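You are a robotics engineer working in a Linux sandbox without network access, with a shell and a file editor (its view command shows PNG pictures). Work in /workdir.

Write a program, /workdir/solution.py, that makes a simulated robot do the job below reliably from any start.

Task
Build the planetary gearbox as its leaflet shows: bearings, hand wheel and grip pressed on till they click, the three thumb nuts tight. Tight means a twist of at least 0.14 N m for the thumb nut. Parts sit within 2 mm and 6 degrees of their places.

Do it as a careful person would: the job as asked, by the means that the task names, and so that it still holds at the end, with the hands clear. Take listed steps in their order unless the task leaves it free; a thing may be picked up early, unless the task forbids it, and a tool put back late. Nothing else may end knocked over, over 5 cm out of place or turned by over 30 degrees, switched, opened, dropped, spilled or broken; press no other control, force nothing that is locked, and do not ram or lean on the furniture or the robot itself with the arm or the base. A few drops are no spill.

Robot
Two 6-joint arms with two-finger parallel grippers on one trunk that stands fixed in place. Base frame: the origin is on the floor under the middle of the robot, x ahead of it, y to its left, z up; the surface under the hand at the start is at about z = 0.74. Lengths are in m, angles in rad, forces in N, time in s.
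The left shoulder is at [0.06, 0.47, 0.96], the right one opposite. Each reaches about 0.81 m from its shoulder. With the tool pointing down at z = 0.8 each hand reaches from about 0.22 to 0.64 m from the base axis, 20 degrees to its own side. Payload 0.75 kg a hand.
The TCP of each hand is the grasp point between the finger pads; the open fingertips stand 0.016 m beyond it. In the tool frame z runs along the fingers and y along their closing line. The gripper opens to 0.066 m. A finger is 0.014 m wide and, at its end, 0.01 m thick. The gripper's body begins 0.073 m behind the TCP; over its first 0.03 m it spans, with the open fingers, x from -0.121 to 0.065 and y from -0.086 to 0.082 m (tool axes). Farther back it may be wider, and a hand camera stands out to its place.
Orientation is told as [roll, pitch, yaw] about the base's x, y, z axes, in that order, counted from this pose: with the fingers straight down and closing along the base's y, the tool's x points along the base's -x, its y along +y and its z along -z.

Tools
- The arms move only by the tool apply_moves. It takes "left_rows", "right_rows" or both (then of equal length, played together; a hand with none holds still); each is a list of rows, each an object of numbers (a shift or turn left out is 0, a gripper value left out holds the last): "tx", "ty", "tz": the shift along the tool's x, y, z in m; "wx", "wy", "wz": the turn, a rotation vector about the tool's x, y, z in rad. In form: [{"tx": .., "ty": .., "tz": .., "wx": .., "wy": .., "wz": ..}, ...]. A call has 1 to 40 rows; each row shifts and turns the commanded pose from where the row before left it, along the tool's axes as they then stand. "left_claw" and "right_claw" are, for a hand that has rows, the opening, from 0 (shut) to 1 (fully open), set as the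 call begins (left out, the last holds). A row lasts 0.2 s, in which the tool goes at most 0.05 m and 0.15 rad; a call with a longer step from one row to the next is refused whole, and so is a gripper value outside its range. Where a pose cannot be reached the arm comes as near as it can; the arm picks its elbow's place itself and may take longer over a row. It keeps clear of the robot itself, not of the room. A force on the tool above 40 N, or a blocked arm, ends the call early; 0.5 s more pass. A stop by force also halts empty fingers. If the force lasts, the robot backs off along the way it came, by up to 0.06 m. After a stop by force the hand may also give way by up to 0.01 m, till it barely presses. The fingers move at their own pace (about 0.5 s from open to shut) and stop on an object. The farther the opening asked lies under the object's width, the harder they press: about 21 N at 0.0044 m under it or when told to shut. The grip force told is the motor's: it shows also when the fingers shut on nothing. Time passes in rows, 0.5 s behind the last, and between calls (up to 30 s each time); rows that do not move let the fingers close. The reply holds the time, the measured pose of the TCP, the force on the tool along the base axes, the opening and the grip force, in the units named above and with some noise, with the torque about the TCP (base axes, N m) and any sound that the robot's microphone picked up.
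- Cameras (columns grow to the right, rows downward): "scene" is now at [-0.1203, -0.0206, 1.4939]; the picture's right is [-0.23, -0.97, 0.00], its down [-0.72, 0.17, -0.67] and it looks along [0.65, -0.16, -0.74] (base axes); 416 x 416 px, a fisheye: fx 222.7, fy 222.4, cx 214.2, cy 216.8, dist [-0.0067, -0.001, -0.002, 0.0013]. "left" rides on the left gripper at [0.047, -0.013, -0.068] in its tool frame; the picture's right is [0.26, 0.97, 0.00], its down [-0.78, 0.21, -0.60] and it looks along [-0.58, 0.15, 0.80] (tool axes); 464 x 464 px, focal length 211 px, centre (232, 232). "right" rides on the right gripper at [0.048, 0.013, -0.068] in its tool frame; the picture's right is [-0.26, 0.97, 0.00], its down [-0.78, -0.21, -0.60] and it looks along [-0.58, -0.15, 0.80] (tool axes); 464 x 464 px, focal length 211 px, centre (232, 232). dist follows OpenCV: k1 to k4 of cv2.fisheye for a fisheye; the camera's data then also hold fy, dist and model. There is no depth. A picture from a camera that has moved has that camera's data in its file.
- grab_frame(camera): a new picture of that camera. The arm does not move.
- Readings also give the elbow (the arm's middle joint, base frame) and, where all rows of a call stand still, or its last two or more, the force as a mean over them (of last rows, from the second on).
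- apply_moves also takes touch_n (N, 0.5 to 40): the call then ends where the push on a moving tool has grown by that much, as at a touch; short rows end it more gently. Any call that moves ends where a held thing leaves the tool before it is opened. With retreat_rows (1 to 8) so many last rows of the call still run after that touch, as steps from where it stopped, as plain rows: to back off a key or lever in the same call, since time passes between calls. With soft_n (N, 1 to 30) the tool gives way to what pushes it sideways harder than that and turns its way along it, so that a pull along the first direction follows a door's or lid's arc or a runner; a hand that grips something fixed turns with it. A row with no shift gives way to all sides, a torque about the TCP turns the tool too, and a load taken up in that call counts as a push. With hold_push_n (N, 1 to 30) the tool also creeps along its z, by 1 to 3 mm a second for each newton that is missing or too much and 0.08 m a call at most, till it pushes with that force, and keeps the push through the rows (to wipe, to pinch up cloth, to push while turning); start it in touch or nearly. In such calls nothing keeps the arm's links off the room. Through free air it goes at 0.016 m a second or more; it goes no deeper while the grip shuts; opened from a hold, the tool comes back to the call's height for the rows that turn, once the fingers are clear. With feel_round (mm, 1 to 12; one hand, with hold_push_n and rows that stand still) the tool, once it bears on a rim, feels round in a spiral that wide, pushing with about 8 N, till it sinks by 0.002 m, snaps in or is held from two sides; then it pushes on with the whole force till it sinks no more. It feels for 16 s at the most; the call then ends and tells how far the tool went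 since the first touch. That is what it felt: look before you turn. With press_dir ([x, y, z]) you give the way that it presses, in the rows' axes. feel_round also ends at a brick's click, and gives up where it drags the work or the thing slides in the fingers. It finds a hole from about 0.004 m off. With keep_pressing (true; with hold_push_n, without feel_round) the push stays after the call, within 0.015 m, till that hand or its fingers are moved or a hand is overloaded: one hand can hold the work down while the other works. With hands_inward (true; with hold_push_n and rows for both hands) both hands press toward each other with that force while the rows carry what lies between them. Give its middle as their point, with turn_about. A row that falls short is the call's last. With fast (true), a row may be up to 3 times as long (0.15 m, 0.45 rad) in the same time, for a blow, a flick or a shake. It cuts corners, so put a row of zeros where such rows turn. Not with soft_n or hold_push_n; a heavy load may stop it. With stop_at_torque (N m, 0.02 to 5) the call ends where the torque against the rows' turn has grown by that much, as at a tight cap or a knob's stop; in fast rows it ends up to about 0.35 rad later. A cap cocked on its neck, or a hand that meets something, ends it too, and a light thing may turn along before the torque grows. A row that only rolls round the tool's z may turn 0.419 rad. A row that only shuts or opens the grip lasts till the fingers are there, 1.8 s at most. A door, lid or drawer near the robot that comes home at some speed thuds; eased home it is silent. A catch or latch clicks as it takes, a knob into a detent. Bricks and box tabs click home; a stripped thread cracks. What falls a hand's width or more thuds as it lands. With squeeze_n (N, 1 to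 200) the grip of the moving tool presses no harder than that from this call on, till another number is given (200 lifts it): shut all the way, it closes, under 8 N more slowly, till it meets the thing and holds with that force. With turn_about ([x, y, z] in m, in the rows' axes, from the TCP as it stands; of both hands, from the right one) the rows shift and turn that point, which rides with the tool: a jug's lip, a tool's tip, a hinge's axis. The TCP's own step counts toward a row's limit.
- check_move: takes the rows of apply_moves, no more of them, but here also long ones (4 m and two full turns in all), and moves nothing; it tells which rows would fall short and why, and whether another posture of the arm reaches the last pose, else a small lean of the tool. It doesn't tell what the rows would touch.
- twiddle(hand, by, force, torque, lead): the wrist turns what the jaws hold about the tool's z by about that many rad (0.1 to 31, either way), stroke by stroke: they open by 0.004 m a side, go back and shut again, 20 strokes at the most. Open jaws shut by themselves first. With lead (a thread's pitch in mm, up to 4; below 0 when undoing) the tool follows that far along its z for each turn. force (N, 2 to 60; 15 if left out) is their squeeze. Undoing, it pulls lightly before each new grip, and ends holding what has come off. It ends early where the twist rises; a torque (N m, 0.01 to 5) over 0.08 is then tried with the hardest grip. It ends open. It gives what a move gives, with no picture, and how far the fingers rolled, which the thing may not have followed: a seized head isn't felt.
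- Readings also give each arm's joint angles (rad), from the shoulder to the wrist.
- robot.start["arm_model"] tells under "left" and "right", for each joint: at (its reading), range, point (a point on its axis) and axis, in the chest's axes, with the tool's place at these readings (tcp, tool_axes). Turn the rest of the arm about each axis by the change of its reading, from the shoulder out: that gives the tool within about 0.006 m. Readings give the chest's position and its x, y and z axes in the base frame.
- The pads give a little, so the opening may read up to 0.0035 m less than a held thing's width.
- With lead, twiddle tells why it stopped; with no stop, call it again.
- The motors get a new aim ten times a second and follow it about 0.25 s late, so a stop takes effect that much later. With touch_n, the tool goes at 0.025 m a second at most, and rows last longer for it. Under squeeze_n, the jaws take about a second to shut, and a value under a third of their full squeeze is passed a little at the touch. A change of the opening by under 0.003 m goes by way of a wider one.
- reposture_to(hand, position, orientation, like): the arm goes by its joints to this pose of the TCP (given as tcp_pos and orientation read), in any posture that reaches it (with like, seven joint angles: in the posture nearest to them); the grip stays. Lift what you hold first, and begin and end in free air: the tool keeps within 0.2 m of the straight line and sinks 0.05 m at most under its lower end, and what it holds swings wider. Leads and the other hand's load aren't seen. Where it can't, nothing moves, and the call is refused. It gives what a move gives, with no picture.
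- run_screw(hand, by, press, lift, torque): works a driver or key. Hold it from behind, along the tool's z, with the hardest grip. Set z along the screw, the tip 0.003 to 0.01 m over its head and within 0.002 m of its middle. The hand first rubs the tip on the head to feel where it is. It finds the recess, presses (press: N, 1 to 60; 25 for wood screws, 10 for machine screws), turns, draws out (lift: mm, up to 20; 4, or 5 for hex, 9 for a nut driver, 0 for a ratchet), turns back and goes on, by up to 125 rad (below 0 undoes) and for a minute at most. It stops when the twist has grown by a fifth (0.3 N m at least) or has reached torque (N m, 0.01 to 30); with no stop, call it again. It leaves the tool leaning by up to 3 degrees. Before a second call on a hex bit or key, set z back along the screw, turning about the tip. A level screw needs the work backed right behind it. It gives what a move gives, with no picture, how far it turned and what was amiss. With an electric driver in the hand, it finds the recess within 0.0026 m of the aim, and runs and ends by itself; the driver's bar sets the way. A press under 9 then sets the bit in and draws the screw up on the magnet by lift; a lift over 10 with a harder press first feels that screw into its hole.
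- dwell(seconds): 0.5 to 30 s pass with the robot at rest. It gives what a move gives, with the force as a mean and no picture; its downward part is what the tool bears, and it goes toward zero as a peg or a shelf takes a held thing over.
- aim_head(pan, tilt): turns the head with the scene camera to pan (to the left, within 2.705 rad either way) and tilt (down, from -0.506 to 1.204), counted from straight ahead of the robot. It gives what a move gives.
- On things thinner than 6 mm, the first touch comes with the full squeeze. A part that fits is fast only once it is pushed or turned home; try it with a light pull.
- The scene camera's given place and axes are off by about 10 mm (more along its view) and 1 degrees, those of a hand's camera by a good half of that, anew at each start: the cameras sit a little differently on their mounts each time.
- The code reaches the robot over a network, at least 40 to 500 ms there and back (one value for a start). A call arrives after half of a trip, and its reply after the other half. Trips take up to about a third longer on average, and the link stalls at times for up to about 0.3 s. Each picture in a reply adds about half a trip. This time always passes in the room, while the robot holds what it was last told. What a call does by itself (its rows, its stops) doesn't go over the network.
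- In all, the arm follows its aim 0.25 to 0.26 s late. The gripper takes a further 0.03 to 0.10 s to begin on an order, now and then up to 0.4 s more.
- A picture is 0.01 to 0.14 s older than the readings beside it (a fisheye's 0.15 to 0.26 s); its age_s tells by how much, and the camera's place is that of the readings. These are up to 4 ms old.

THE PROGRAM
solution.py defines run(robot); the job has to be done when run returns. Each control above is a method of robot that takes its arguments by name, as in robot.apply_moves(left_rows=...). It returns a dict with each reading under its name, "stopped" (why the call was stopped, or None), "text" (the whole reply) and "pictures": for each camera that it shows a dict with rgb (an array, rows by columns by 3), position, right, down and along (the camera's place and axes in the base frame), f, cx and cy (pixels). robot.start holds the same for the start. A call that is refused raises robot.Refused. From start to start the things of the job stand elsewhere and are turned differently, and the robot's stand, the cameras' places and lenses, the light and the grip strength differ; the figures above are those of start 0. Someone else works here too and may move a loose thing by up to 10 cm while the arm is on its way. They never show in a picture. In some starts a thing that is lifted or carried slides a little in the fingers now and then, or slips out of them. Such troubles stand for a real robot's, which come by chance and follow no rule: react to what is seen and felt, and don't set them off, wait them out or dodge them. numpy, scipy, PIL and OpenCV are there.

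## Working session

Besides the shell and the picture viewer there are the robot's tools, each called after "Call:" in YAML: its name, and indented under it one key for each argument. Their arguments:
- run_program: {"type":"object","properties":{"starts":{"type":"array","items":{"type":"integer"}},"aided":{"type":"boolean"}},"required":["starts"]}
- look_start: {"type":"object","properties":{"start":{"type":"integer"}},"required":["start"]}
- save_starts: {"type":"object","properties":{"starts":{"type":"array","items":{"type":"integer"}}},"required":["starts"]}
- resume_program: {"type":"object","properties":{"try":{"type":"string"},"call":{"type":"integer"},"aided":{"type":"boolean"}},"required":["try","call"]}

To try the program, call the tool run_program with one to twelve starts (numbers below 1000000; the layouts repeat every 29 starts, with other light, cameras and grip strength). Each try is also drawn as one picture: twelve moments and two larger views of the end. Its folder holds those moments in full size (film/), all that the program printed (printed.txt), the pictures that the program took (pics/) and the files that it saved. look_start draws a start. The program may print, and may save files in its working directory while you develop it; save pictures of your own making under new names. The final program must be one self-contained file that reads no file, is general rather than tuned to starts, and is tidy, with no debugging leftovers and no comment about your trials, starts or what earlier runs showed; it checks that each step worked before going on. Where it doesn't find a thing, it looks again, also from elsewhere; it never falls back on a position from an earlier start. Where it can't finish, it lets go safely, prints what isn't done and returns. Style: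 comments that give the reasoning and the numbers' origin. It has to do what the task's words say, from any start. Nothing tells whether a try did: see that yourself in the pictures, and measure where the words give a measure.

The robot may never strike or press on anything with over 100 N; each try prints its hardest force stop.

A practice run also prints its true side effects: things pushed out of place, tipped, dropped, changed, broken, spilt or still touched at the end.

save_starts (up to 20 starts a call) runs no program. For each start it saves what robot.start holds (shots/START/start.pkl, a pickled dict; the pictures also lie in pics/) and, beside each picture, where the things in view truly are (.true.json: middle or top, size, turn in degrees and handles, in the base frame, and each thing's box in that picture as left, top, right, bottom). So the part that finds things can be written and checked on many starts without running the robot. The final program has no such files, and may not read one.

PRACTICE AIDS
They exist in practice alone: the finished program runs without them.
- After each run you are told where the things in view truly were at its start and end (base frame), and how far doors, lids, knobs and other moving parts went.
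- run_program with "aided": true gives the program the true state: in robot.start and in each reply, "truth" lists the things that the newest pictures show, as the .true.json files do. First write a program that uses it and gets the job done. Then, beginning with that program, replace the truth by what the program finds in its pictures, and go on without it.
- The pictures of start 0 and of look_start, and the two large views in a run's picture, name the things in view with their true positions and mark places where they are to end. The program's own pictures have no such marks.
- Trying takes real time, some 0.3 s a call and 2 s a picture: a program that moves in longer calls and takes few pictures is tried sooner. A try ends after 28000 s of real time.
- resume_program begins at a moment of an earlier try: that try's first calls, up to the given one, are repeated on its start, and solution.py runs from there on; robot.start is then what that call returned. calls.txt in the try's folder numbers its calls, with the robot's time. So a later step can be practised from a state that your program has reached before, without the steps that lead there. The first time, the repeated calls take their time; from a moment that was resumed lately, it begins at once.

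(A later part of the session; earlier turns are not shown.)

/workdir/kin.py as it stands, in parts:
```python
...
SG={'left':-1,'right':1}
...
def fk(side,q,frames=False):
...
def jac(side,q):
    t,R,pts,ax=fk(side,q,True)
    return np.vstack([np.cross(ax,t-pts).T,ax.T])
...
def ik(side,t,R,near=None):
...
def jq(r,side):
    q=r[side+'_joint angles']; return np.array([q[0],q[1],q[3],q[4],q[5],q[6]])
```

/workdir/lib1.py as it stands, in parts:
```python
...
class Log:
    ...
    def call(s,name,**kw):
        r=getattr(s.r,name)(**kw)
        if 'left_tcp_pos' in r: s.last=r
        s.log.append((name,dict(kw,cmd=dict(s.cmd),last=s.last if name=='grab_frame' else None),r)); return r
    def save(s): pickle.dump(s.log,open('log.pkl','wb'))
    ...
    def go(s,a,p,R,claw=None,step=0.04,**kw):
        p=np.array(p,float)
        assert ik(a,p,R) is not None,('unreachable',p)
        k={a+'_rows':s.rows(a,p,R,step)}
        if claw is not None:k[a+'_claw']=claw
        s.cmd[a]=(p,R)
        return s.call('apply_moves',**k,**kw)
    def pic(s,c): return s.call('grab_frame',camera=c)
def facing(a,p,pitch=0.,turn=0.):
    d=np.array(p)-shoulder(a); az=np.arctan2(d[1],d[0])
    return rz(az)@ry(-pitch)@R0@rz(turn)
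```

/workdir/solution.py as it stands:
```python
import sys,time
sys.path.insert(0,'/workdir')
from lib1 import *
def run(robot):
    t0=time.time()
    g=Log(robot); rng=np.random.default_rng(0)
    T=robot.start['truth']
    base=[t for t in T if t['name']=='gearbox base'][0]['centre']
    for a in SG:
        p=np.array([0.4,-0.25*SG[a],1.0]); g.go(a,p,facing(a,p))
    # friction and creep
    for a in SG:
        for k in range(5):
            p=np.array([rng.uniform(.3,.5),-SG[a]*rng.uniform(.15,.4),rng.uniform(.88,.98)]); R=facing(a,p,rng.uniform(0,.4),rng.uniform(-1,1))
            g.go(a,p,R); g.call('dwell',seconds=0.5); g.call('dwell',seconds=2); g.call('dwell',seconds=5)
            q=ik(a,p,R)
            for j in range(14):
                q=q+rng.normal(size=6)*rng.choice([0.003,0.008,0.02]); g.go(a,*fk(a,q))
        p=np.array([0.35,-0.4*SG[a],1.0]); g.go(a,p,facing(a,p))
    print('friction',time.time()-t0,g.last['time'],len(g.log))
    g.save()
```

Call:
run_program:
  starts: [0,1,2]
  aided: true

```text
start 0: the program ran to its end; ended at 287 s after 184 calls; force stops 0; side effects: none; picture: runs/004_start0/film.png
truly, at the start (base frame, m): gearbox base middle [0.337, 0.11, 0.778], turned -1.0 degrees; sun gear middle [0.359, 0.411, 0.782], turned -165.0 degrees; planet gear middle [0.498, -0.356, 0.747], turned -103.0 degrees; planet gear middle [0.317, -0.112, 0.755], turned 61.0 degrees; planet gear middle [0.32, -0.041, 0.755], turned 6.0 degrees; ring gear middle [0.488, 0.398, 0.755], turned 21.0 degrees; three-armed carrier middle [0.536, 0.051, 0.753], turned 113.0 degrees; spacer middle [0.395, 0.252, 0.756], turned 24.0 degrees; spacer middle [0.494, -0.198, 0.756], turned 85.0 degrees; spacer middle [0.532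, -0.127, 0.756], turned -100.0 degrees; spacer middle [0.439, -0.023, 0.756], turned 71.0 degrees; ball bearing middle [0.405, -0.034, 0.758], turned -89.0 degrees; ball bearing middle [0.405, -0.09, 0.758], turned -89.0 degrees; ball bearing middle [0.406, -0.146, 0.758], turned -89.0 degrees; ball bearing middle [0.407, -0.202, 0.758], turned -89.0 degrees; thumb nut middle [0.442, 0.256, 0.755], turned 124.0 degrees
truly, at the end (base frame, m): gearbox base middle [0.337, 0.11, 0.778], turned -1.0 degrees; sun gear middle [0.359, 0.411, 0.782], turned -165.0 degrees; planet gear middle [0.498, -0.356, 0.747], turned -103.0 degrees; planet gear middle [0.317, -0.112, 0.755], turned 61.0 degrees; planet gear middle [0.32, -0.041, 0.755], turned 6.0 degrees; ring gear middle [0.488, 0.398, 0.755], turned 21.0 degrees; three-armed carrier middle [0.536, 0.051, 0.753], turned 113.0 degrees; spacer middle [0.395, 0.252, 0.756], turned 24.0 degrees; spacer middle [0.439, -0.023, 0.756], turned 71.0 degrees; ball bearing middle [0.405, -0.034, 0.758], turned -89.0 degrees; ball bearing middle [0.405, -0.09, 0.758], turned -89.0 degrees; ball bearing middle [0.406, -0.146, 0.758], turned -89.0 degrees; ball bearing middle [0.407, -0.202, 0.758], turned -89.0 degrees; thumb nut middle [0.442, 0.256, 0.755], turned 124.0 degrees; thumb nut middle [0.302, 0.425, 0.755], turned -122.0 degrees; thumb nut middle [0.299, 0.274, 0.755], turned -89.0 degrees
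friction 301.2123761177063 286.3 185

start 1: the program ran to its end; ended at 224 s after 184 calls; force stops 0; side effects: none; picture: runs/004_start1/film.png
truly, at the start (base frame, m): gearbox base middle [0.348, 0.022, 0.778], turned 83.0 degrees; sun gear middle [0.312, 0.276, 0.782], turned -4.0 degrees; planet gear middle [0.284, -0.167, 0.755], turned -148.0 degrees; planet gear middle [0.448, -0.361, 0.751], turned -63.0 degrees; planet gear middle [0.373, -0.351, 0.753], turned 96.0 degrees; ring gear middle [0.532, 0.245, 0.755], turned -157.0 degrees; three-armed carrier middle [0.514, -0.093, 0.753], turned 78.0 degrees; spacer middle [0.349, -0.252, 0.756], turned 152.0 degrees; spacer middle [0.555, 0.068, 0.756], turned -107.0 degrees; spacer middle [0.339, -0.188, 0.756], turned -73.0 degrees; ball bearing middle [0.41, -0.12, 0.758], turned -90.0 degrees; ball bearing middle [0.41, -0.176, 0.758], turned -90.0 degrees; ball bearing middle [0.41, -0.232, 0.758], turned -90.0 degrees; ball bearing middle [0.41, -0.288, 0.758], turned -90.0 degrees; thumb nut middle [0.548, 0.008, 0.755], turned 84.0 degrees; thumb nut middle [0.283, 0.35, 0.755], turned -92.0 degrees
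truly, at the end (base frame, m): gearbox base middle [0.348, 0.022, 0.778], turned 83.0 degrees; sun gear middle [0.312, 0.276, 0.782], turned -4.0 degrees; planet gear middle [0.284, -0.167, 0.755], turned -148.0 degrees; planet gear middle [0.448, -0.361, 0.751], turned -63.0 degrees; planet gear middle [0.373, -0.351, 0.753], turned 96.0 degrees; ring gear middle [0.532, 0.245, 0.755], turned -157.0 degrees; three-armed carrier middle [0.514, -0.093, 0.753], turned 78.0 degrees; spacer middle [0.349, -0.252, 0.756], turned 152.0 degrees; spacer middle [0.555, 0.068, 0.756], turned -107.0 degrees; spacer middle [0.339, -0.188, 0.756], turned -73.0 degrees; spacer middle [0.514, -0.361, 0.748], turned 99.0 degrees; ball bearing middle [0.41, -0.12, 0.758], turned -90.0 degrees; ball bearing middle [0.41, -0.176, 0.758], turned -90.0 degrees; ball bearing middle [0.41, -0.232, 0.758], turned -90.0 degrees; ball bearing middle [0.41, -0.288, 0.758], turned -90.0 degrees; thumb nut middle [0.283, 0.35, 0.755], turned -92.0 degrees
friction 247.66479897499084 223.5 185

start 2: the program ran to its end; ended at 227 s after 184 calls; force stops 0; side effects: none; picture: runs/004_start2/film.png
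truly, at the start (base frame, m): gearbox base middle [0.402, 0.216, 0.778], turned -91.0 degrees; sun gear middle [0.281, 0.272, 0.778], turned -81.0 degrees; planet gear middle [0.561, 0.28, 0.755], turned 13.0 degrees; planet gear middle [0.376, -0.051, 0.755], turned 92.0 degrees; planet gear middle [0.479, -0.162, 0.747], turned 165.0 degrees; ring gear middle [0.544, 0.413, 0.755], turned -91.0 degrees; three-armed carrier middle [0.578, -0.085, 0.753], turned -60.0 degrees; spacer middle [0.354, 0.317, 0.756], turned -168.0 degrees; spacer middle [0.261, 0.008, 0.748], turned -133.0 degrees; spacer middle [0.322, 0.082, 0.756], turned 110.0 degrees; ball bearing middle [0.424, 0.091, 0.758], turned -91.0 degrees; ball bearing middle [0.423, 0.035, 0.758], turned -91.0 degrees; ball bearing middle [0.421, -0.021, 0.758], turned -91.0 degrees; ball bearing middle [0.42, -0.077, 0.758], turned -91.0 degrees; thumb nut middle [0.546, 0.52, 0.755], turned -7.0 degrees; thumb nut middle [0.47, 0.539, 0.755], turned -18.0 degrees
truly, at the end (base frame, m): gearbox base middle [0.402, 0.216, 0.778], turned -91.0 degrees; sun gear middle [0.281, 0.272, 0.778], turned -81.0 degrees; planet gear middle [0.561, 0.28, 0.755], turned 13.0 degrees; planet gear middle [0.376, -0.051, 0.755], turned 92.0 degrees; planet gear middle [0.479, -0.162, 0.747], turned 165.0 degrees; ring gear middle [0.544, 0.413, 0.755], turned -91.0 degrees; three-armed carrier middle [0.578, -0.085, 0.753], turned -60.0 degrees; spacer middle [0.354, 0.317, 0.756], turned -168.0 degrees; ball bearing middle [0.424, 0.091, 0.758], turned -91.0 degrees; ball bearing middle [0.42, -0.077, 0.758], turned -91.0 degrees; thumb nut middle [0.546, 0.52, 0.755], turned -7.0 degrees; thumb nut middle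 [0.47, 0.539, 0.755], turned -18.0 degrees; thumb nut middle [0.312, 0.539, 0.755], turned 111.0 degrees; hand wheel middle [0.556, 0.207, 0.759], turned -179.0 degrees; gearbox kit board middle [0.457, 0.215, 0.749], turned -91.0 degrees; green plug middle [0.684, -0.504, 0.746], turned -90.0 degrees
friction 254.13484501838684 226.9 185
```

```bash
cd /workdir; ls -la --time-style=full-iso runs/00[456]*/{solution.py,log.pkl,film.png}
```

```text
-rw-r--r-- 1 agent agent 1120727 1970-01-01 00:00:00.000000000 +0000 runs/004_start0/film.png
-rw-r--r-- 1 agent agent 2646185 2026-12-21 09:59:08.159990081 +0000 runs/004_start0/log.pkl
-rw-r--r-- 1 agent agent     927 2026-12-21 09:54:05.645093261 +0000 runs/004_start0/solution.py
-rw-r--r-- 1 agent agent 1122833 1970-01-01 00:00:00.000000000 +0000 runs/004_start1/film.png
-rw-r--r-- 1 agent agent 2647642 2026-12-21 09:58:12.503990081 +0000 runs/004_start1/log.pkl
-rw-r--r-- 1 agent agent     927 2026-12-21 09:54:03.797761963 +0000 runs/004_start1/solution.py
-rw-r--r-- 1 agent agent 1080233 1970-01-01 00:00:00.000000000 +0000 runs/004_start2/film.png
-rw-r--r-- 1 agent agent 2648427 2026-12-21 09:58:20.407990081 +0000 runs/004_start2/log.pkl
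-rw-r--r-- 1 agent agent     927 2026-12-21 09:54:05.170178286 +0000 runs/004_start2/solution.py
```

```bash
cd /workdir && cat > an1.py <<'E'
from lib1 import *
np.set_printoptions(precision=1,suppress=True,linewidth=200)
import sys
log=pickle.load(open(sys.argv[1],'rb'))
prev={}
n=0
for name,kw,r in log[1:]:
    if name=='apply_moves': a='left' if 'left_rows' in kw else 'right'
    qc=ik(a,*kw['cmd'][a]); q=jq(r,a); 
    F=np.r_[r[a+'_ft_force'],r[a+'_ft_torque']]; tau=jac(a,q).T@F
    n+=1
    if 2<n<28 or 94<n<102: print(name[:5],a[0],'%.1f'%r['time'],'dcmd',(qc-prev.get(a,(qc,q))[0])*1e3,'dq',((q-prev.get(a,(qc,q))[1])*1e3).round().astype(int),'e',(qc-q)*1e3,'tau',np.array2string(tau,precision=2))
    prev[a]=(qc,q)
E
python3 an1.py runs/004_start1/log.pkl
```

```text
apply l 5.1 dcmd [  27.9  239.5   47.4    0.  -293.5 -626.5] dq [  18  220   44    2 -283 -628] e [  5.2   6.9   8.8  -5.  -13.8  -3.5] tau [-0.56  0.25  2.96 -0.18  2.13  0.06]
dwell l 6.2 dcmd [0. 0. 0. 0. 0. 0.] dq [ 2  2  0  0 -5 -4] e [ 3.2  4.9  8.8 -5.  -8.8  0.5] tau [-0.58 -0.39  0.86 -0.28  1.03  0.  ]
dwell l 8.7 dcmd [0. 0. 0. 0. 0. 0.] dq [0 1 0 0 0 0] e [ 3.2  3.9  8.8 -5.  -8.8  0.5] tau [-0.04 -0.9   0.53 -0.07  0.97  0.01]
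dwell l 14.3 dcmd [0. 0. 0. 0. 0. 0.] dq [ 0  0  0  0  0 -1] e [ 3.2  3.9  8.8 -5.  -8.8  1.5] tau [-0.07 -0.65  0.41 -0.05  0.71  0.01]
apply l 15.0 dcmd [  7.2  26.1  18.9 -14.1 -25.3 -12.5] dq [  8  18  15 -10 -26  -9] e [ 2.5 12.  12.8 -9.1 -8.1 -2. ] tau [-0.2  -2.23 -2.22  0.02 -0.41  0.04]
apply l 15.8 dcmd [-7.  -0.7 -3.7 -2.2 -1.6 -0.9] dq [-1  2  2 -2 -4 -5] e [-3.5  9.3  7.  -9.3 -5.7  2. ] tau [ 0.38 -1.34 -0.41  0.3   0.43  0.07]
apply l 16.6 dcmd [ 1.2  3.1 -0.4  4.1 -2.   1.1] dq [-2  1  0  0 -1  0] e [-0.3 11.5  6.7 -5.2 -6.7  3.1] tau [ 0.12 -2.32 -1.96  0.19 -0.15  0.05]
apply l 17.3 dcmd [ 0.8 -5.9 -7.4 -3.7  1.8 -8.1] dq [  0   0   2   0   0 -11] e [ 0.5  5.5 -2.7 -8.8 -4.9  6. ] tau [0.81 0.51 2.31 0.27 1.4  0.01]
apply l 18.1 dcmd [ -4.2  -3.2  10.8   4.3   7.1 -13.1] dq [ -2   0   0   2   0 -12] e [-1.7  2.3  8.1 -6.5  2.2  4.9] tau [ 0.32 -2.27 -3.54  0.05 -1.72  0.  ]
apply l 18.9 dcmd [ 15.7  29.9 -25.2  30.3  26.9  15.6] dq [ 9 20 -9 26 27 16] e [ 5.  12.2 -8.1 -2.3  2.1  4.6] tau [-0.01  1.07  5.37 -0.21  3.09 -0.09]
apply l 19.6 dcmd [ 2.1 -2.5 11.7 15.7 14.4 10.5] dq [ 5  1  0 14 16  8] e [ 2.1  8.7  3.6 -0.6  0.5  7.1] tau [-0.3  -0.95 -0.27 -0.27  0.   -0.05]
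apply l 20.4 dcmd [-24.2  -0.1  13.1 -25.8   7.9   8.6] dq [-19   0   7 -19   5   7] e [-3.1  8.6  9.7 -7.3  3.4  8.7] tau [ 0.38 -1.85 -1.89  0.28 -0.79  0.02]
apply l 21.1 dcmd [ 5.6 -9.5 -5.3 -3.5 -9.4 13.9] dq [ 0  0  0 -7  0 14] e [ 2.5 -0.9  4.4 -3.8 -6.   8.6] tau [-0.49 -0.46 -0.16 -0.09  0.33  0.03]
apply l 21.9 dcmd [  2.6  -2.1  12.7  10.6   5.1 -17.6] dq [ 3  0 12  7 -3 -7] e [ 2.1 -2.9  5.1 -0.3  2.1 -2. ] tau [-0.09 -0.44 -1.85 -0.13 -1.29  0.  ]
apply l 22.8 dcmd [  0.4   5.5   8.   -4.9  14.6 -10.6] dq [  0   0   6   1  14 -12] e [ 2.5  2.5  7.1 -6.2  2.7 -0.6] tau [ 0.08 -1.37 -1.52  0.15 -0.73  0.09]
apply l 23.5 dcmd [ 18.7   1.   40.    3.8 -12.7  -7.6] dq [18  0 36  0 -5 -9] e [ 3.2  3.5 11.2 -2.4 -5.   0.9] tau [ 0.27 -1.67 -3.28 -0.01 -1.3  -0.04]
apply l 24.3 dcmd [-21.8 -25.6  12.6  11.6  25.9 -15.1] dq [-14   0  14  11  19 -12] e [ -4.6 -22.    9.8  -1.8   1.9  -2.2] tau [-0.02  0.52 -2.52 -0.11 -2.23 -0.04]
apply l 25.1 dcmd [ -5.7  31.5  -8.7 -14.7   5.   20.6] dq [-9  0  0 -5  9  6] e [ -1.3   9.4   1.1 -11.5  -2.1  12.4] tau [ 0.22 -0.28  1.35  0.2   0.78  0.  ]
apply l 26.6 dcmd [-326.5 -193.4   -5.9  -11.5  -69.5   37.8] dq [-323 -148   -2  -13  -68   40] e [ -4.8 -35.9  -2.8 -10.   -3.6  10.2] tau [ 0.07  3.15  2.42 -0.02  0.57 -0.03]
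dwell l 27.7 dcmd [0. 0. 0. 0. 0. 0.] dq [-1 -2 -1  0  0  0] e [ -3.8 -33.9  -1.8 -10.   -3.6  10.2] tau [ 0.47  3.22  2.23  0.14  0.33 -0.02]
dwell l 30.2 dcmd [0. 0. 0. 0. 0. 0.] dq [ 0  0 -2  0  0  0] e [ -3.8 -33.9   0.2 -10.   -3.6  10.2] tau [ 0.13  2.81  1.48  0.01 -0.04 -0.02]
dwell l 35.8 dcmd [0. 0. 0. 0. 0. 0.] dq [ 0 -3 -3  0 -2  0] e [ -3.8 -30.9   3.2 -10.   -1.6  10.2] tau [-0.15  1.81 -0.06 -0.11 -0.72 -0.06]
apply l 36.5 dcmd [ 19.8  -3.3 -21.5  17.5 -25.6 -14.3] dq [ 13  -2 -13  14 -21  -4] e [  3.  -32.2  -5.3  -6.5  -6.2  -0. ] tau [-0.49  3.49  2.83 -0.38  0.77 -0.04]
apply l 37.3 dcmd [-45.    7.7 -11.6   2.2  -1.5   4. ] dq [-40  -2 -14   4  -2  -2] e [ -2.  -22.5  -2.9  -8.4  -5.8   6. ] tau [ 0.6   2.67  3.23  0.04  1.13 -0.08]
apply l 38.1 dcmd [ 13.9 -15.2  28.4  14.5  16.9  23.3] dq [ 9 -5 13 16 11 21] e [  2.8 -32.6  12.5  -9.8   0.1   8.3] tau [-0.45 -0.2  -5.34 -0.22 -3.88 -0.07]
dwell r 116.5 dcmd [0. 0. 0. 0. 0. 0.] dq [-2  0  5  0 -9  2] e [ -2.3   5.4   4.1 -14.    1.8   7.5] tau [ 0.35 -2.06 -2.46 -0.01 -0.43 -0.12]
dwell r 119.0 dcmd [0. 0. 0. 0. 0. 0.] dq [ 0  0  2  0 -2  0] e [ -2.3   5.4   2.1 -14.    3.8   7.5] tau [ 0.21 -1.76 -1.59 -0.04 -0.   -0.08]
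dwell r 124.6 dcmd [0. 0. 0. 0. 0. 0.] dq [-1  2  2  2  0  0] e [ -1.3   3.4   0.1 -16.    3.8   7.5] tau [ 0.01 -1.18 -0.87 -0.11  0.11 -0.07]
apply r 125.3 dcmd [ 5.3 -1.5  0.3 -2.1 -3.5 -2.1] dq [ 0  0  0  0 -3 -5] e [  3.9   1.9   0.4 -18.1   3.3  10.4] tau [-0.41 -0.9  -0.47 -0.18  0.38  0.01]
apply r 126.1 dcmd [ 27.1   0.  -15.8   2.8   4.4 -13.5] dq [26  0 -2 -2  1 -6] e [  5.1   2.  -13.4 -13.3   6.6   2.8] tau [-0.05  2.13  5.13 -0.09  2.5  -0.01]
apply r 126.9 dcmd [ 22.9 -37.8  -4.3  13.3 -26.8   7.2] dq [ 21 -11  -9  12 -15   0] e [  6.9 -24.8  -8.7 -12.   -5.1  10.1] tau [-0.03  3.01  2.63 -0.16  0.82 -0.04]
apply r 127.6 dcmd [  9.1 -33.8 -14.6  24.6   6.   -0.2] dq [ 12 -33 -15  23  -2   2] e [  4.  -25.6  -8.3 -10.3   2.8   7.9] tau [-0.59  3.45  3.24 -0.46  0.69 -0.09]
```

```bash
cd /workdir && python3 -c "import matplotlib" ; cat > plot.py <<'E'
import numpy as np,cv2
COL=[(200,0,0),(0,0,220),(0,150,0),(0,140,220),(180,0,180),(150,150,0),(90,90,90),(0,0,0)]
def panel(series,title='',w=400,h=280,line=False,xr=None,yr=None):
    im=np.full((h,w,3),255,np.uint8)
    X=np.concatenate([np.asarray(s[0],float) for s in series]);Y=np.concatenate([np.asarray(s[1],float) for s in series])
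    x0,x1=xr or (np.nanmin(X),np.nanmax(X));y0,y1=yr or (np.nanmin(Y),np.nanmax(Y))
    x1+=1e-9;y1+=1e-9
    f=lambda x,y:(int(40+(x-x0)/(x1-x0)*(w-50)),int(h-20-(y-y0)/(y1-y0)*(h-40)))
    def ticks(a,b):
        st=10**np.floor(np.log10((b-a)/4)); st*=[m for m in (1,2,5,10) if (b-a)/(st*m)<=8][0]
        return np.arange(np.ceil(a/st),np.floor(b/st)+1)*st
    for x in ticks(x0,x1): cv2.line(im,f(x,y0),f(x,y1),(225,225,225) if x else (150,150,150)); cv2.putText(im,'%g'%round(x,6),(f(x,y0)[0]-8,h-5),0,0.35,(0,0,0))
    for y in ticks(y0,y1): cv2.line(im,f(x0,y),f(x1,y),(225,225,225) if y else (150,150,150)); cv2.putText(im,'%g'%round(y,6),(2,f(x0,y)[1]+4),0,0.35,(0,0,0))
    for i,s in enumerate(series):
        P=[f(x,y) for x,y in zip(s[0],s[1]) if np.isfinite(x+y)]
        for p in P: cv2.circle(im,p,1 if len(P)>300 else 2,COL[i%8],-1)
        if line:
            for a,b in zip(P,P[1:]): cv2.line(im,a,b,COL[i%8],1,16)
    cv2.putText(im,title,(45,12),0,0.42,(0,0,0))
    return im
def grid(ps,cols,out):
    ps=list(ps)
    while len(ps)%cols: ps.append(np.full_like(ps[0],255))
    cv2.imwrite(out,np.vstack([np.hstack(ps[i:i+cols]) for i in range(0,len(ps),cols)]))
E
cat > solution.py <<'E'
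import sys,time
sys.path.insert(0,'/workdir')
from lib1 import *
def run(robot):
    g=Log(robot)
    import os
    k=int(os.getcwd().split('start')[-1])
    a='left' if k<6 else 'right'
    j=k%6
    for p,pit in (([0.42,-0.1*SG[a],0.93],0.2),([0.33,-0.33*SG[a],0.93],0.0)):
        R=facing(a,p,pit); g.go(a,p,R); g.call('dwell',seconds=1)
        q=ik(a,np.array(p),R)
        st=0.005 if j==1 else 0.003
        for sgn,n in ((1,8),(-1,16),(1,16),(-1,6),(1,3),(-1,8)):
            for i in range(n):
                q[j]+=sgn*st; g.go(a,*fk(a,q))
        for i in range(4): g.call('dwell',seconds=2)
    g.save()
E
```

```text
Traceback (most recent call last):
  File "<string>", line 1, in <module>
    import matplotlib
ModuleNotFoundError: No module named 'matplotlib'
```

Call:
run_program:
  starts: [0,1,2,3,4,5,7,8]

```text
start 0: the program ran to its end; ended at 158 s after 126 calls; force stops 0; side effects: none; picture: runs/005_start0/film.png
truly, at the start (base frame, m): gearbox base middle [0.337, 0.11, 0.778], turned -1.0 degrees; sun gear middle [0.359, 0.411, 0.782], turned -165.0 degrees; planet gear middle [0.498, -0.356, 0.747], turned -103.0 degrees; planet gear middle [0.317, -0.112, 0.755], turned 61.0 degrees; planet gear middle [0.32, -0.041, 0.755], turned 6.0 degrees; ring gear middle [0.488, 0.398, 0.755], turned 21.0 degrees; three-armed carrier middle [0.536, 0.051, 0.753], turned 113.0 degrees; spacer middle [0.395, 0.252, 0.756], turned 24.0 degrees; spacer middle [0.494, -0.198, 0.756], turned 85.0 degrees; spacer middle [0.532, -0.127, 0.756], turned -100.0 degrees; spacer middle [0.439, -0.023, 0.756], turned 71.0 degrees; ball bearing middle [0.405, -0.034, 0.758], turned -89.0 degrees; ball bearing middle [0.405, -0.09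, 0.758], turned -89.0 degrees; ball bearing middle [0.406, -0.146, 0.758], turned -89.0 degrees; ball bearing middle [0.407, -0.202, 0.758], turned -89.0 degrees; thumb nut middle [0.442, 0.256, 0.755], turned 124.0 degrees
truly, at the end (base frame, m): gearbox base middle [0.337, 0.11, 0.778], turned -1.0 degrees; sun gear middle [0.359, 0.411, 0.782], turned -165.0 degrees; planet gear middle [0.498, -0.356, 0.747], turned -103.0 degrees; planet gear middle [0.317, -0.112, 0.755], turned 61.0 degrees; planet gear middle [0.32, -0.041, 0.755], turned 6.0 degrees; ring gear middle [0.488, 0.398, 0.755], turned 21.0 degrees; three-armed carrier middle [0.536, 0.051, 0.753], turned 113.0 degrees; spacer middle [0.395, 0.252, 0.756], turned 24.0 degrees; spacer middle [0.494, -0.198, 0.756], turned 85.0 degrees; spacer middle [0.532, -0.127, 0.756], turned -100.0 degrees; spacer middle [0.439, -0.023, 0.756], turned 71.0 degrees; ball bearing middle [0.405, -0.034, 0.758], turned -89.0 degrees; ball bearing middle [0.405, -0.09, 0.758], turned -89.0 degrees; ball bearing middle [0.406, -0.146, 0.758], turned -89.0 degrees; ball bearing middle [0.407, -0.202, 0.758], turned -89.0 degrees; thumb nut middle [0.442, 0.256, 0.755], turned 124.0 degrees

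start 1: the program ran to its end; ended at 115 s after 126 calls; force stops 0; side effects: none; picture: runs/005_start1/film.png
truly, at the start (base frame, m): gearbox base middle [0.348, 0.022, 0.778], turned 83.0 degrees; sun gear middle [0.312, 0.276, 0.782], turned -4.0 degrees; planet gear middle [0.284, -0.167, 0.755], turned -148.0 degrees; planet gear middle [0.448, -0.361, 0.751], turned -63.0 degrees; planet gear middle [0.373, -0.351, 0.753], turned 96.0 degrees; ring gear middle [0.532, 0.245, 0.755], turned -157.0 degrees; three-armed carrier middle [0.514, -0.093, 0.753], turned 78.0 degrees; spacer middle [0.349, -0.252, 0.756], turned 152.0 degrees; spacer middle [0.555, 0.068, 0.756], turned -107.0 degrees; spacer middle [0.339, -0.188, 0.756], turned -73.0 degrees; ball bearing middle [0.41, -0.12, 0.758], turned -90.0 degrees; ball bearing middle [0.41, -0.176, 0.758], turned -90.0 degrees; ball bearing middle [0.41, -0.232, 0.758], turned -90.0 degrees; ball bearing middle [0.41, -0.288, 0.758], turned -90.0 degrees; thumb nut middle [0.548, 0.008, 0.755], turned 84.0 degrees; thumb nut middle [0.283, 0.35, 0.755], turned -92.0 degrees
truly, at the end (base frame, m): gearbox base middle [0.348, 0.022, 0.778], turned 83.0 degrees; sun gear middle [0.312, 0.276, 0.782], turned -4.0 degrees; planet gear middle [0.284, -0.167, 0.755], turned -148.0 degrees; planet gear middle [0.448, -0.361, 0.751], turned -63.0 degrees; planet gear middle [0.373, -0.351, 0.753], turned 96.0 degrees; ring gear middle [0.532, 0.245, 0.755], turned -157.0 degrees; three-armed carrier middle [0.514, -0.093, 0.753], turned 78.0 degrees; spacer middle [0.349, -0.252, 0.756], turned 152.0 degrees; spacer middle [0.555, 0.068, 0.756], turned -107.0 degrees; spacer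 middle [0.339, -0.188, 0.756], turned -73.0 degrees; ball bearing middle [0.41, -0.12, 0.758], turned -90.0 degrees; ball bearing middle [0.41, -0.176, 0.758], turned -90.0 degrees; ball bearing middle [0.41, -0.232, 0.758], turned -90.0 degrees; ball bearing middle [0.41, -0.288, 0.758], turned -90.0 degrees; thumb nut middle [0.548, 0.008, 0.755], turned 84.0 degrees; thumb nut middle [0.283, 0.35, 0.755], turned -92.0 degrees

start 2: the program ran to its end; ended at 117 s after 126 calls; force stops 1, the hardest at 40 N; side effects: none; picture: runs/005_start2/film.png
truly, at the start (base frame, m): gearbox base middle [0.402, 0.216, 0.778], turned -91.0 degrees; sun gear middle [0.281, 0.272, 0.778], turned -81.0 degrees; planet gear middle [0.561, 0.28, 0.755], turned 13.0 degrees; planet gear middle [0.376, -0.051, 0.755], turned 92.0 degrees; planet gear middle [0.479, -0.162, 0.747], turned 165.0 degrees; ring gear middle [0.544, 0.413, 0.755], turned -91.0 degrees; three-armed carrier middle [0.578, -0.085, 0.753], turned -60.0 degrees; spacer middle [0.354, 0.317, 0.756], turned -168.0 degrees; spacer middle [0.261, 0.008, 0.748], turned -133.0 degrees; spacer middle [0.322, 0.082, 0.756], turned 110.0 degrees; ball bearing middle [0.424, 0.091, 0.758], turned -91.0 degrees; ball bearing middle [0.423, 0.035, 0.758], turned -91.0 degrees; ball bearing middle [0.421, -0.021, 0.758], turned -91.0 degrees; ball bearing middle [0.42, -0.077, 0.758], turned -91.0 degrees; thumb nut middle [0.546, 0.52, 0.755], turned -7.0 degrees; thumb nut middle [0.47, 0.539, 0.755], turned -18.0 degrees
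truly, at the end (base frame, m): gearbox base middle [0.402, 0.216, 0.778], turned -91.0 degrees; sun gear middle [0.281, 0.272, 0.778], turned -81.0 degrees; planet gear middle [0.561, 0.28, 0.755], turned 13.0 degrees; planet gear middle [0.376, -0.051, 0.755], turned 92.0 degrees; planet gear middle [0.479, -0.162, 0.747], turned 165.0 degrees; ring gear middle [0.544, 0.413, 0.755], turned -91.0 degrees; three-armed carrier middle [0.578, -0.085, 0.753], turned -60.0 degrees; spacer middle [0.354, 0.317, 0.756], turned -168.0 degrees; spacer middle [0.322, 0.082, 0.756], turned 110.0 degrees; ball bearing middle [0.424, 0.091, 0.758], turned -91.0 degrees; ball bearing middle [0.423, 0.035, 0.758], turned -91.0 degrees; ball bearing middle [0.421, -0.021, 0.758], turned -91.0 degrees; ball bearing middle [0.42, -0.077, 0.758], turned -91.0 degrees; thumb nut middle [0.546, 0.52, 0.755], turned -7.0 degrees; thumb nut middle [0.47, 0.539, 0.755], turned -18.0 degrees; thumb nut middle [0.312, 0.539, 0.755], turned 111.0 degrees

start 3: the program ran to its end; ended at 116 s after 126 calls; force stops 0; side effects: none; picture: runs/005_start3/film.png
truly, at the start (base frame, m): gearbox base middle [0.385, 0.005, 0.778], turned -90.0 degrees; sun gear middle [0.264, 0.121, 0.778], turned 146.0 degrees; planet gear middle [0.555, -0.35, 0.754], turned -109.0 degrees; planet gear middle [0.279, -0.357, 0.752], turned -171.0 degrees; planet gear middle [0.498, -0.221, 0.755], turned 77.0 degrees; ring gear middle [0.552, 0.245, 0.755], turned -101.0 degrees; three-armed carrier middle [0.553, 0.049, 0.753], turned -103.0 degrees; spacer middle [0.556, -0.221, 0.756], turned -93.0 degrees; spacer middle [0.553, -0.29, 0.756], turned -75.0 degrees;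 spacer middle [0.478, -0.156, 0.756], turned -96.0 degrees; ball bearing middle [0.41, -0.12, 0.758], turned -90.0 degrees; ball bearing middle [0.41, -0.176, 0.758], turned -90.0 degrees; ball bearing middle [0.41, -0.232, 0.758], turned -90.0 degrees; ball bearing middle [0.41, -0.288, 0.758], turned -90.0 degrees; thumb nut middle [0.373, 0.333, 0.755], turned -158.0 degrees; thumb nut middle [0.431, 0.335, 0.755], turned 106.0 degrees
truly, at the end (base frame, m): gearbox base middle [0.385, 0.005, 0.778], turned -90.0 degrees; sun gear middle [0.264, 0.121, 0.778], turned 146.0 degrees; planet gear middle [0.555, -0.35, 0.754], turned -109.0 degrees; planet gear middle [0.279, -0.357, 0.752], turned -171.0 degrees; planet gear middle [0.498, -0.221, 0.755], turned 77.0 degrees; ring gear middle [0.552, 0.245, 0.755], turned -101.0 degrees; three-armed carrier middle [0.553, 0.049, 0.753], turned -103.0 degrees; spacer middle [0.556, -0.221, 0.756], turned -93.0 degrees; spacer middle [0.553, -0.29, 0.756], turned -75.0 degrees; spacer middle [0.478, -0.156, 0.756], turned -96.0 degrees; ball bearing middle [0.41, -0.12, 0.758], turned -90.0 degrees; ball bearing middle [0.41, -0.176, 0.758], turned -90.0 degrees; ball bearing middle [0.41, -0.232, 0.758], turned -90.0 degrees; ball bearing middle [0.41, -0.288, 0.758], turned -90.0 degrees; thumb nut middle [0.373, 0.333, 0.755], turned -158.0 degrees; thumb nut middle [0.431, 0.335, 0.755], turned 106.0 degrees

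start 4: the program ran to its end; ended at 122 s after 126 calls; force stops 0; side effects: none; picture: runs/005_start4/film.png
truly, at the start (base frame, m): gearbox base middle [0.435, 0.055, 0.778], turned -90.0 degrees; sun gear middle [0.44, 0.205, 0.782], turned -70.0 degrees; planet gear middle [0.638, -0.227, 0.755], turned 124.0 degrees; planet gear middle [0.408, -0.306, 0.752], turned 167.0 degrees; planet gear middle [0.326, -0.252, 0.754], turned 161.0 degrees; ring gear middle [0.57, 0.306, 0.755], turned 10.0 degrees; three-armed carrier middle [0.632, 0.074, 0.753], turned 94.0 degrees; spacer middle [0.314, 0.038, 0.747], turned 86.0 degrees; spacer middle [0.526, -0.087, 0.756], turned 40.0 degrees; spacer middle [0.42, -0.391, 0.748], turned 1.0 degrees; spacer middle [0.497, -0.281, 0.756], turned -32.0 degrees; ball bearing middle [0.46, -0.07, 0.758], turned -90.0 degrees; ball bearing middle [0.46, -0.126, 0.758], turned -90.0 degrees; ball bearing middle [0.46, -0.182, 0.758], turned -90.0 degrees; ball bearing middle [0.46, -0.238, 0.758], turned -90.0 degrees; thumb nut middle [0.346, 0.273, 0.755], turned -13.0 degrees
truly, at the end (base frame, m): gearbox base middle [0.435, 0.055, 0.778], turned -90.0 degrees; sun gear middle [0.44, 0.205, 0.782], turned -70.0 degrees; planet gear middle [0.638, -0.227, 0.755], turned 124.0 degrees; planet gear middle [0.408, -0.306, 0.752], turned 167.0 degrees; planet gear middle [0.326, -0.252, 0.754], turned 161.0 degrees; ring gear middle [0.57, 0.306, 0.755], turned 10.0 degrees; three-armed carrier middle [0.632, 0.074, 0.753], turned 94.0 degrees; spacer middle [0.314, 0.038, 0.747], turned 86.0 degrees; spacer middle [0.526, -0.087, 0.756], turned 40.0 degrees; spacer middle [0.42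, -0.391, 0.748], turned 1.0 degrees; spacer middle [0.497, -0.281, 0.756], turned -32.0 degrees; ball bearing middle [0.46, -0.07, 0.758], turned -90.0 degrees; ball bearing middle [0.46, -0.126, 0.758], turned -90.0 degrees; ball bearing middle [0.46, -0.182, 0.758], turned -90.0 degrees; ball bearing middle [0.46, -0.238, 0.758], turned -90.0 degrees; thumb nut middle [0.346, 0.273, 0.755], turned -13.0 degrees

start 5: the program ran to its end; ended at 148 s after 126 calls; force stops 0; side effects: none; picture: runs/005_start5/film.png
truly, at the start (base frame, m): gearbox base middle [0.338, 0.007, 0.778], turned 86.0 degrees; sun gear middle [0.299, 0.331, 0.782], turned -160.0 degrees; planet gear middle [0.495, 0.067, 0.755], turned 84.0 degrees; planet gear middle [0.341, -0.351, 0.753], turned 12.0 degrees; planet gear middle [0.566, -0.188, 0.755], turned 68.0 degrees; ring gear middle [0.52, 0.269, 0.755], turned -173.0 degrees; three-armed carrier middle [0.312, 0.178, 0.753], turned 179.0 degrees; spacer middle [0.537, -0.357, 0.747], turned 177.0 degrees; spacer middle [0.262, -0.241, 0.748], turned -57.0 degrees; spacer middle [0.3, -0.23, 0.756], turned -12.0 degrees; ball bearing middle [0.41, -0.12, 0.758], turned -90.0 degrees; ball bearing middle [0.41, -0.176, 0.758], turned -90.0 degrees; ball bearing middle [0.41, -0.232, 0.758], turned -90.0 degrees; ball bearing middle [0.41, -0.288, 0.758], turned -90.0 degrees; thumb nut middle [0.395, 0.137, 0.755], turned -14.0 degrees; thumb nut middle [0.389, 0.346, 0.755], turned 80.0 degrees
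truly, at the end (base frame, m): gearbox base middle [0.338, 0.007, 0.778], turned 86.0 degrees; sun gear middle [0.299, 0.331, 0.782], turned -160.0 degrees; planet gear middle [0.495, 0.067, 0.755], turned 84.0 degrees; planet gear middle [0.341, -0.351, 0.753], turned 12.0 degrees; planet gear middle [0.566, -0.188, 0.755], turned 68.0 degrees; ring gear middle [0.52, 0.269, 0.755], turned -173.0 degrees; three-armed carrier middle [0.312, 0.178, 0.753], turned 179.0 degrees; spacer middle [0.537, -0.357, 0.747], turned 177.0 degrees; spacer middle [0.262, -0.241, 0.748], turned -57.0 degrees; spacer middle [0.3, -0.23, 0.756], turned -12.0 degrees; ball bearing middle [0.41, -0.12, 0.758], turned -90.0 degrees; ball bearing middle [0.41, -0.176, 0.758], turned -90.0 degrees; ball bearing middle [0.41, -0.232, 0.758], turned -90.0 degrees; ball bearing middle [0.41, -0.288, 0.758], turned -90.0 degrees; thumb nut middle [0.395, 0.137, 0.755], turned -14.0 degrees; thumb nut middle [0.389, 0.346, 0.755], turned 80.0 degrees

start 7: the program ran to its end; ended at 153 s after 126 calls; force stops 0; side effects: none; picture: runs/005_start7/film.png
truly, at the start (base frame, m): gearbox base middle [0.385, 0.105, 0.778], turned -90.0 degrees; sun gear middle [0.411, 0.297, 0.782], turned 47.0 degrees; planet gear middle [0.585, -0.17, 0.755], turned 134.0 degrees; planet gear middle [0.376, -0.258, 0.752], turned -1.0 degrees; planet gear middle [0.474, -0.299, 0.747], turned 83.0 degrees; ring gear middle [0.541, 0.297, 0.755], turned -69.0 degrees; three-armed carrier middle [0.53, 0.03, 0.753], turned 13.0 degrees; spacer middle [0.611, 0.076, 0.748], turned -77.0 degrees; spacer middle [0.555, -0.049, 0.756], turned 155.0 degrees; spacer middle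 [0.353, -0.098, 0.756], turned 155.0 degrees; spacer middle [0.314, -0.242, 0.756], turned -89.0 degrees; ball bearing middle [0.41, -0.02, 0.758], turned -90.0 degrees; ball bearing middle [0.41, -0.076, 0.758], turned -90.0 degrees; ball bearing middle [0.41, -0.132, 0.758], turned -90.0 degrees; ball bearing middle [0.41, -0.188, 0.758], turned -90.0 degrees; thumb nut middle [0.31, -0.046, 0.755], turned 171.0 degrees
truly, at the end (base frame, m): gearbox base middle [0.385, 0.105, 0.778], turned -90.0 degrees; sun gear middle [0.411, 0.297, 0.782], turned 47.0 degrees; planet gear middle [0.585, -0.17, 0.755], turned 134.0 degrees; planet gear middle [0.376, -0.258, 0.752], turned -1.0 degrees; planet gear middle [0.474, -0.299, 0.747], turned 83.0 degrees; ring gear middle [0.541, 0.297, 0.755], turned -69.0 degrees; three-armed carrier middle [0.53, 0.03, 0.753], turned 13.0 degrees; spacer middle [0.611, 0.076, 0.748], turned -77.0 degrees; spacer middle [0.353, -0.098, 0.756], turned 155.0 degrees; spacer middle [0.314, -0.242, 0.756], turned -89.0 degrees; ball bearing middle [0.41, -0.02, 0.758], turned -90.0 degrees; ball bearing middle [0.41, -0.076, 0.758], turned -90.0 degrees; ball bearing middle [0.41, -0.132, 0.758], turned -90.0 degrees; ball bearing middle [0.41, -0.188, 0.758], turned -90.0 degrees; thumb nut middle [0.31, -0.046, 0.755], turned 171.0 degrees; thumb nut middle [0.295, 0.302, 0.755], turned 57.0 degrees

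start 8: the program ran to its end; ended at 129 s after 126 calls; force stops 0; side effects: none; picture: runs/005_start8/film.png
truly, at the start (base frame, m): gearbox base middle [0.394, -0.003, 0.778], turned -90.0 degrees; sun gear middle [0.335, 0.123, 0.782], turned -4.0 degrees; planet gear middle [0.45, -0.366, 0.752], turned -5.0 degrees; planet gear middle [0.33, -0.366, 0.752], turned 30.0 degrees; planet gear middle [0.553, -0.309, 0.755], turned -11.0 degrees; ring gear middle [0.547, 0.204, 0.755], turned -78.0 degrees; three-armed carrier middle [0.568, -0.056, 0.753], turned -171.0 degrees; spacer middle [0.265, -0.225, 0.748], turned 12.0 degrees; spacer middle [0.404, -0.345, 0.756], turned -28.0 degrees; spacer middle [0.308, -0.309, 0.756], turned 111.0 degrees; spacer middle [0.263, -0.281, 0.748], turned 108.0 degrees; ball bearing middle [0.42, -0.128, 0.758], turned -90.0 degrees; ball bearing middle [0.42, -0.184, 0.758], turned -90.0 degrees; ball bearing middle [0.42, -0.24, 0.758], turned -90.0 degrees; ball bearing middle [0.421, -0.296, 0.758], turned -90.0 degrees; thumb nut middle [0.27, 0.205, 0.747], turned -95.0 degrees
truly, at the end (base frame, m): gearbox base middle [0.394, -0.003, 0.778], turned -90.0 degrees; sun gear middle [0.335, 0.123, 0.782], turned -4.0 degrees; planet gear middle [0.45, -0.366, 0.752], turned -5.0 degrees; planet gear middle [0.33, -0.366, 0.752], turned 30.0 degrees; planet gear middle [0.553, -0.309, 0.755], turned -11.0 degrees; ring gear middle [0.547, 0.204, 0.755], turned -78.0 degrees; three-armed carrier middle [0.568, -0.056, 0.753], turned -171.0 degrees; spacer middle [0.265, -0.225, 0.748], turned 12.0 degrees; spacer middle [0.404, -0.345, 0.756], turned -28.0 degrees; spacer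 middle [0.308, -0.309, 0.756], turned 111.0 degrees; spacer middle [0.263, -0.281, 0.748], turned 108.0 degrees; ball bearing middle [0.42, -0.128, 0.758], turned -90.0 degrees; ball bearing middle [0.42, -0.184, 0.758], turned -90.0 degrees; ball bearing middle [0.42, -0.24, 0.758], turned -90.0 degrees; ball bearing middle [0.421, -0.296, 0.758], turned -90.0 degrees; thumb nut middle [0.27, 0.205, 0.747], turned -95.0 degrees
```

```bash
cd /workdir; cat > an2.py <<'E'
from lib1 import *
from plot import *
ps=[]
for k in [0,1,2,3,4,5,7,8]:
    log=pickle.load(open(f'runs/005_start{k}/log.pkl','rb')); a='left' if k<6 else 'right'; j=k%6
    D=[]
    for name,kw,r in log[1:]:
        if r['stopped']: print(k,r['stopped'],r[a+'_ft_force'],r['time'],len(D), r['text'][:300])
        qc=ik(a,*kw['cmd'][a]); q=jq(r,a)
        F=np.r_[r[a+'_ft_force'],r[a+'_ft_torque']]; tau=jac(a,q).T@F
        D.append((qc[j],q[j],tau[j]))
    D=np.array(D); A,B=D[:63],D[63:]
    ps.append(panel([((X[:,0]-X[1,0])*1e3,(X[:,1]-X[1,0])*1e3) for X in (A,B)],f'{a} j{j} q vs cmd',line=True,w=350,h=260))
    ps.append(panel([((X[:,0]-X[:,1])*1e3,X[:,2]) for X in (A,B)],f'{a} j{j} tau vs e',line=True,w=350,h=260))
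grid(ps,4,'v/a.png')
E
python3 an2.py
```

```text
2 stopped in row 1 (left hand): the force on the tool passed its limit at 40 N (the readings are from after the stop) (hand on the other arm); the commanded pose is now the measured one [-0.8, 4.0, -0.6] 18.7 20 time: 18.7
left_tcp_pos: [0.4464, 0.1316, 0.9356]
left_orientation: [0.038, -0.195, -0.77]
left_ft_force: [-0.8, 4.0, -0.6]
left_ft_torque: [-0.43, 0.01, -0.05]
left_grip_width: 0.0661
left_grip_force: 0.0
left_joint angles: [0.731, 0.449, 0.0, 1.368, -0.035, 1.129, -0.023]
left_elbow: [0.1967, 0.34
```

View /workdir/v/a.png

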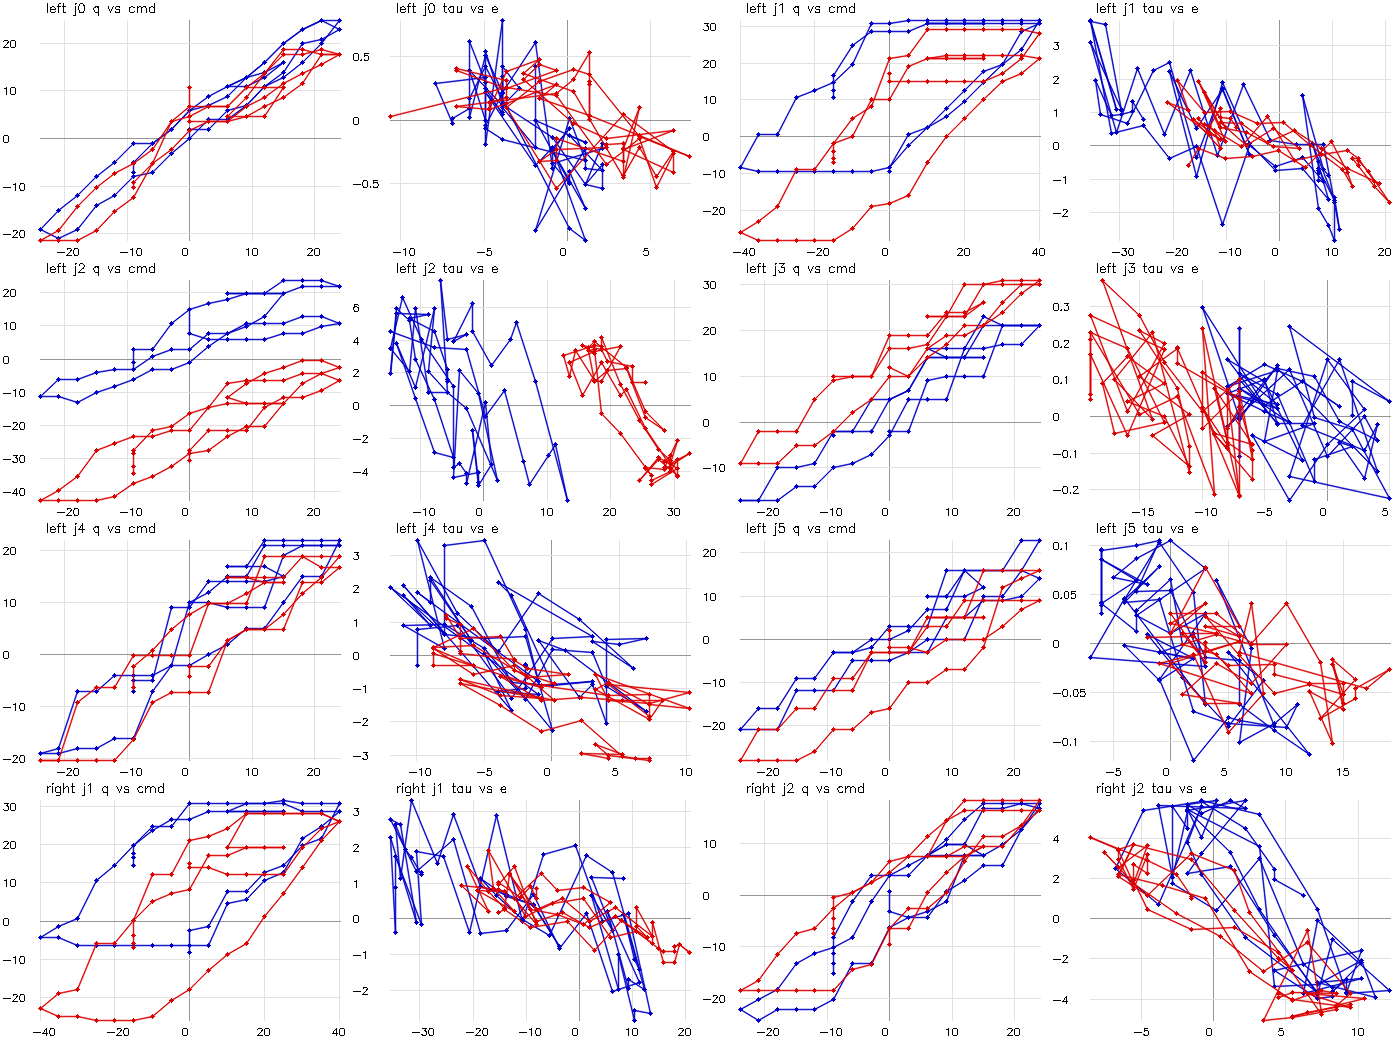

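```bash
cd /workdir
cat > solution.py <<'E'
import sys,time
sys.path.insert(0,'/workdir')
from lib1 import *
def run(robot):
    g=Log(robot)
    for a in SG:
        p=np.array([0.33,-0.33*SG[a],0.98]); g.go(a,p,facing(a,p))
    def look(a,name,c,views):
        for dz,pit,turn,back in views:
            R=facing(a,c,pit,turn); u=-R[:,0].copy(); u[2]=0; u/=np.linalg.norm(u)
            p=np.array([c[0],c[1],0.748+dz])+u*back
            if ik(a,p+[0,0,.06],R) is None or ik(a,p,R) is None: print('skip',name); continue
            g.go(a,p+[0,0,0.06],R); g.go(a,p,R,step=0.02); g.call('dwell',seconds=0.5); g.pic(a); print(name,len(g.log)-1,dz,pit,turn,g.last['stopped'])
        g.go(a,g.cmd[a][0]+[0,0,0.08],R)
    V=[(0.055,0,0,0.025),(0.045,0.55,0,-0.01)]
    VH=[(0.105,0,0,0.025),(0.1,0.0,1.2,0.0),(0.07,0.6,0,-0.05),(0.16,0,0,0.02)]
    look('left','base',[0.337,0.11],VH)
    look('left','sun',[0.359,0.411],VH[:2]+[(0.065,0.6,0,-0.02)])
    look('left','nut',[0.299,0.274],V)
    look('left','nut',[0.442,0.256],V)
    look('left','ring',[0.488,0.398],[(0.09,0,0,0.04),(0.05,0.55,0,-0.02)])
    look('left','wheel',[0.551,0.164],[(0.06,0,0,0.015),(0.06,0.55,0,-0.01)])
    look('left','carrier',[0.536,0.051],[(0.06,0.35,0,0.015),(0.05,0.55,0,-0.01)])
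    a='left';p=np.array([0.33,0.33,0.98]); g.go(a,p,facing(a,p))
    look('right','planet',[0.317,-0.112],V)
    look('right','bearing',[0.407,-0.202],V)
    look('right','spacer',[0.494,-0.198],V)
    look('right','grip',[0.657,-0.068],[(0.04,0.7,0,0),(0.04,0.7,0.5,0),(0.04,0.7,-0.5,0)])
    g.save()
E
```

```text
(no output)
```

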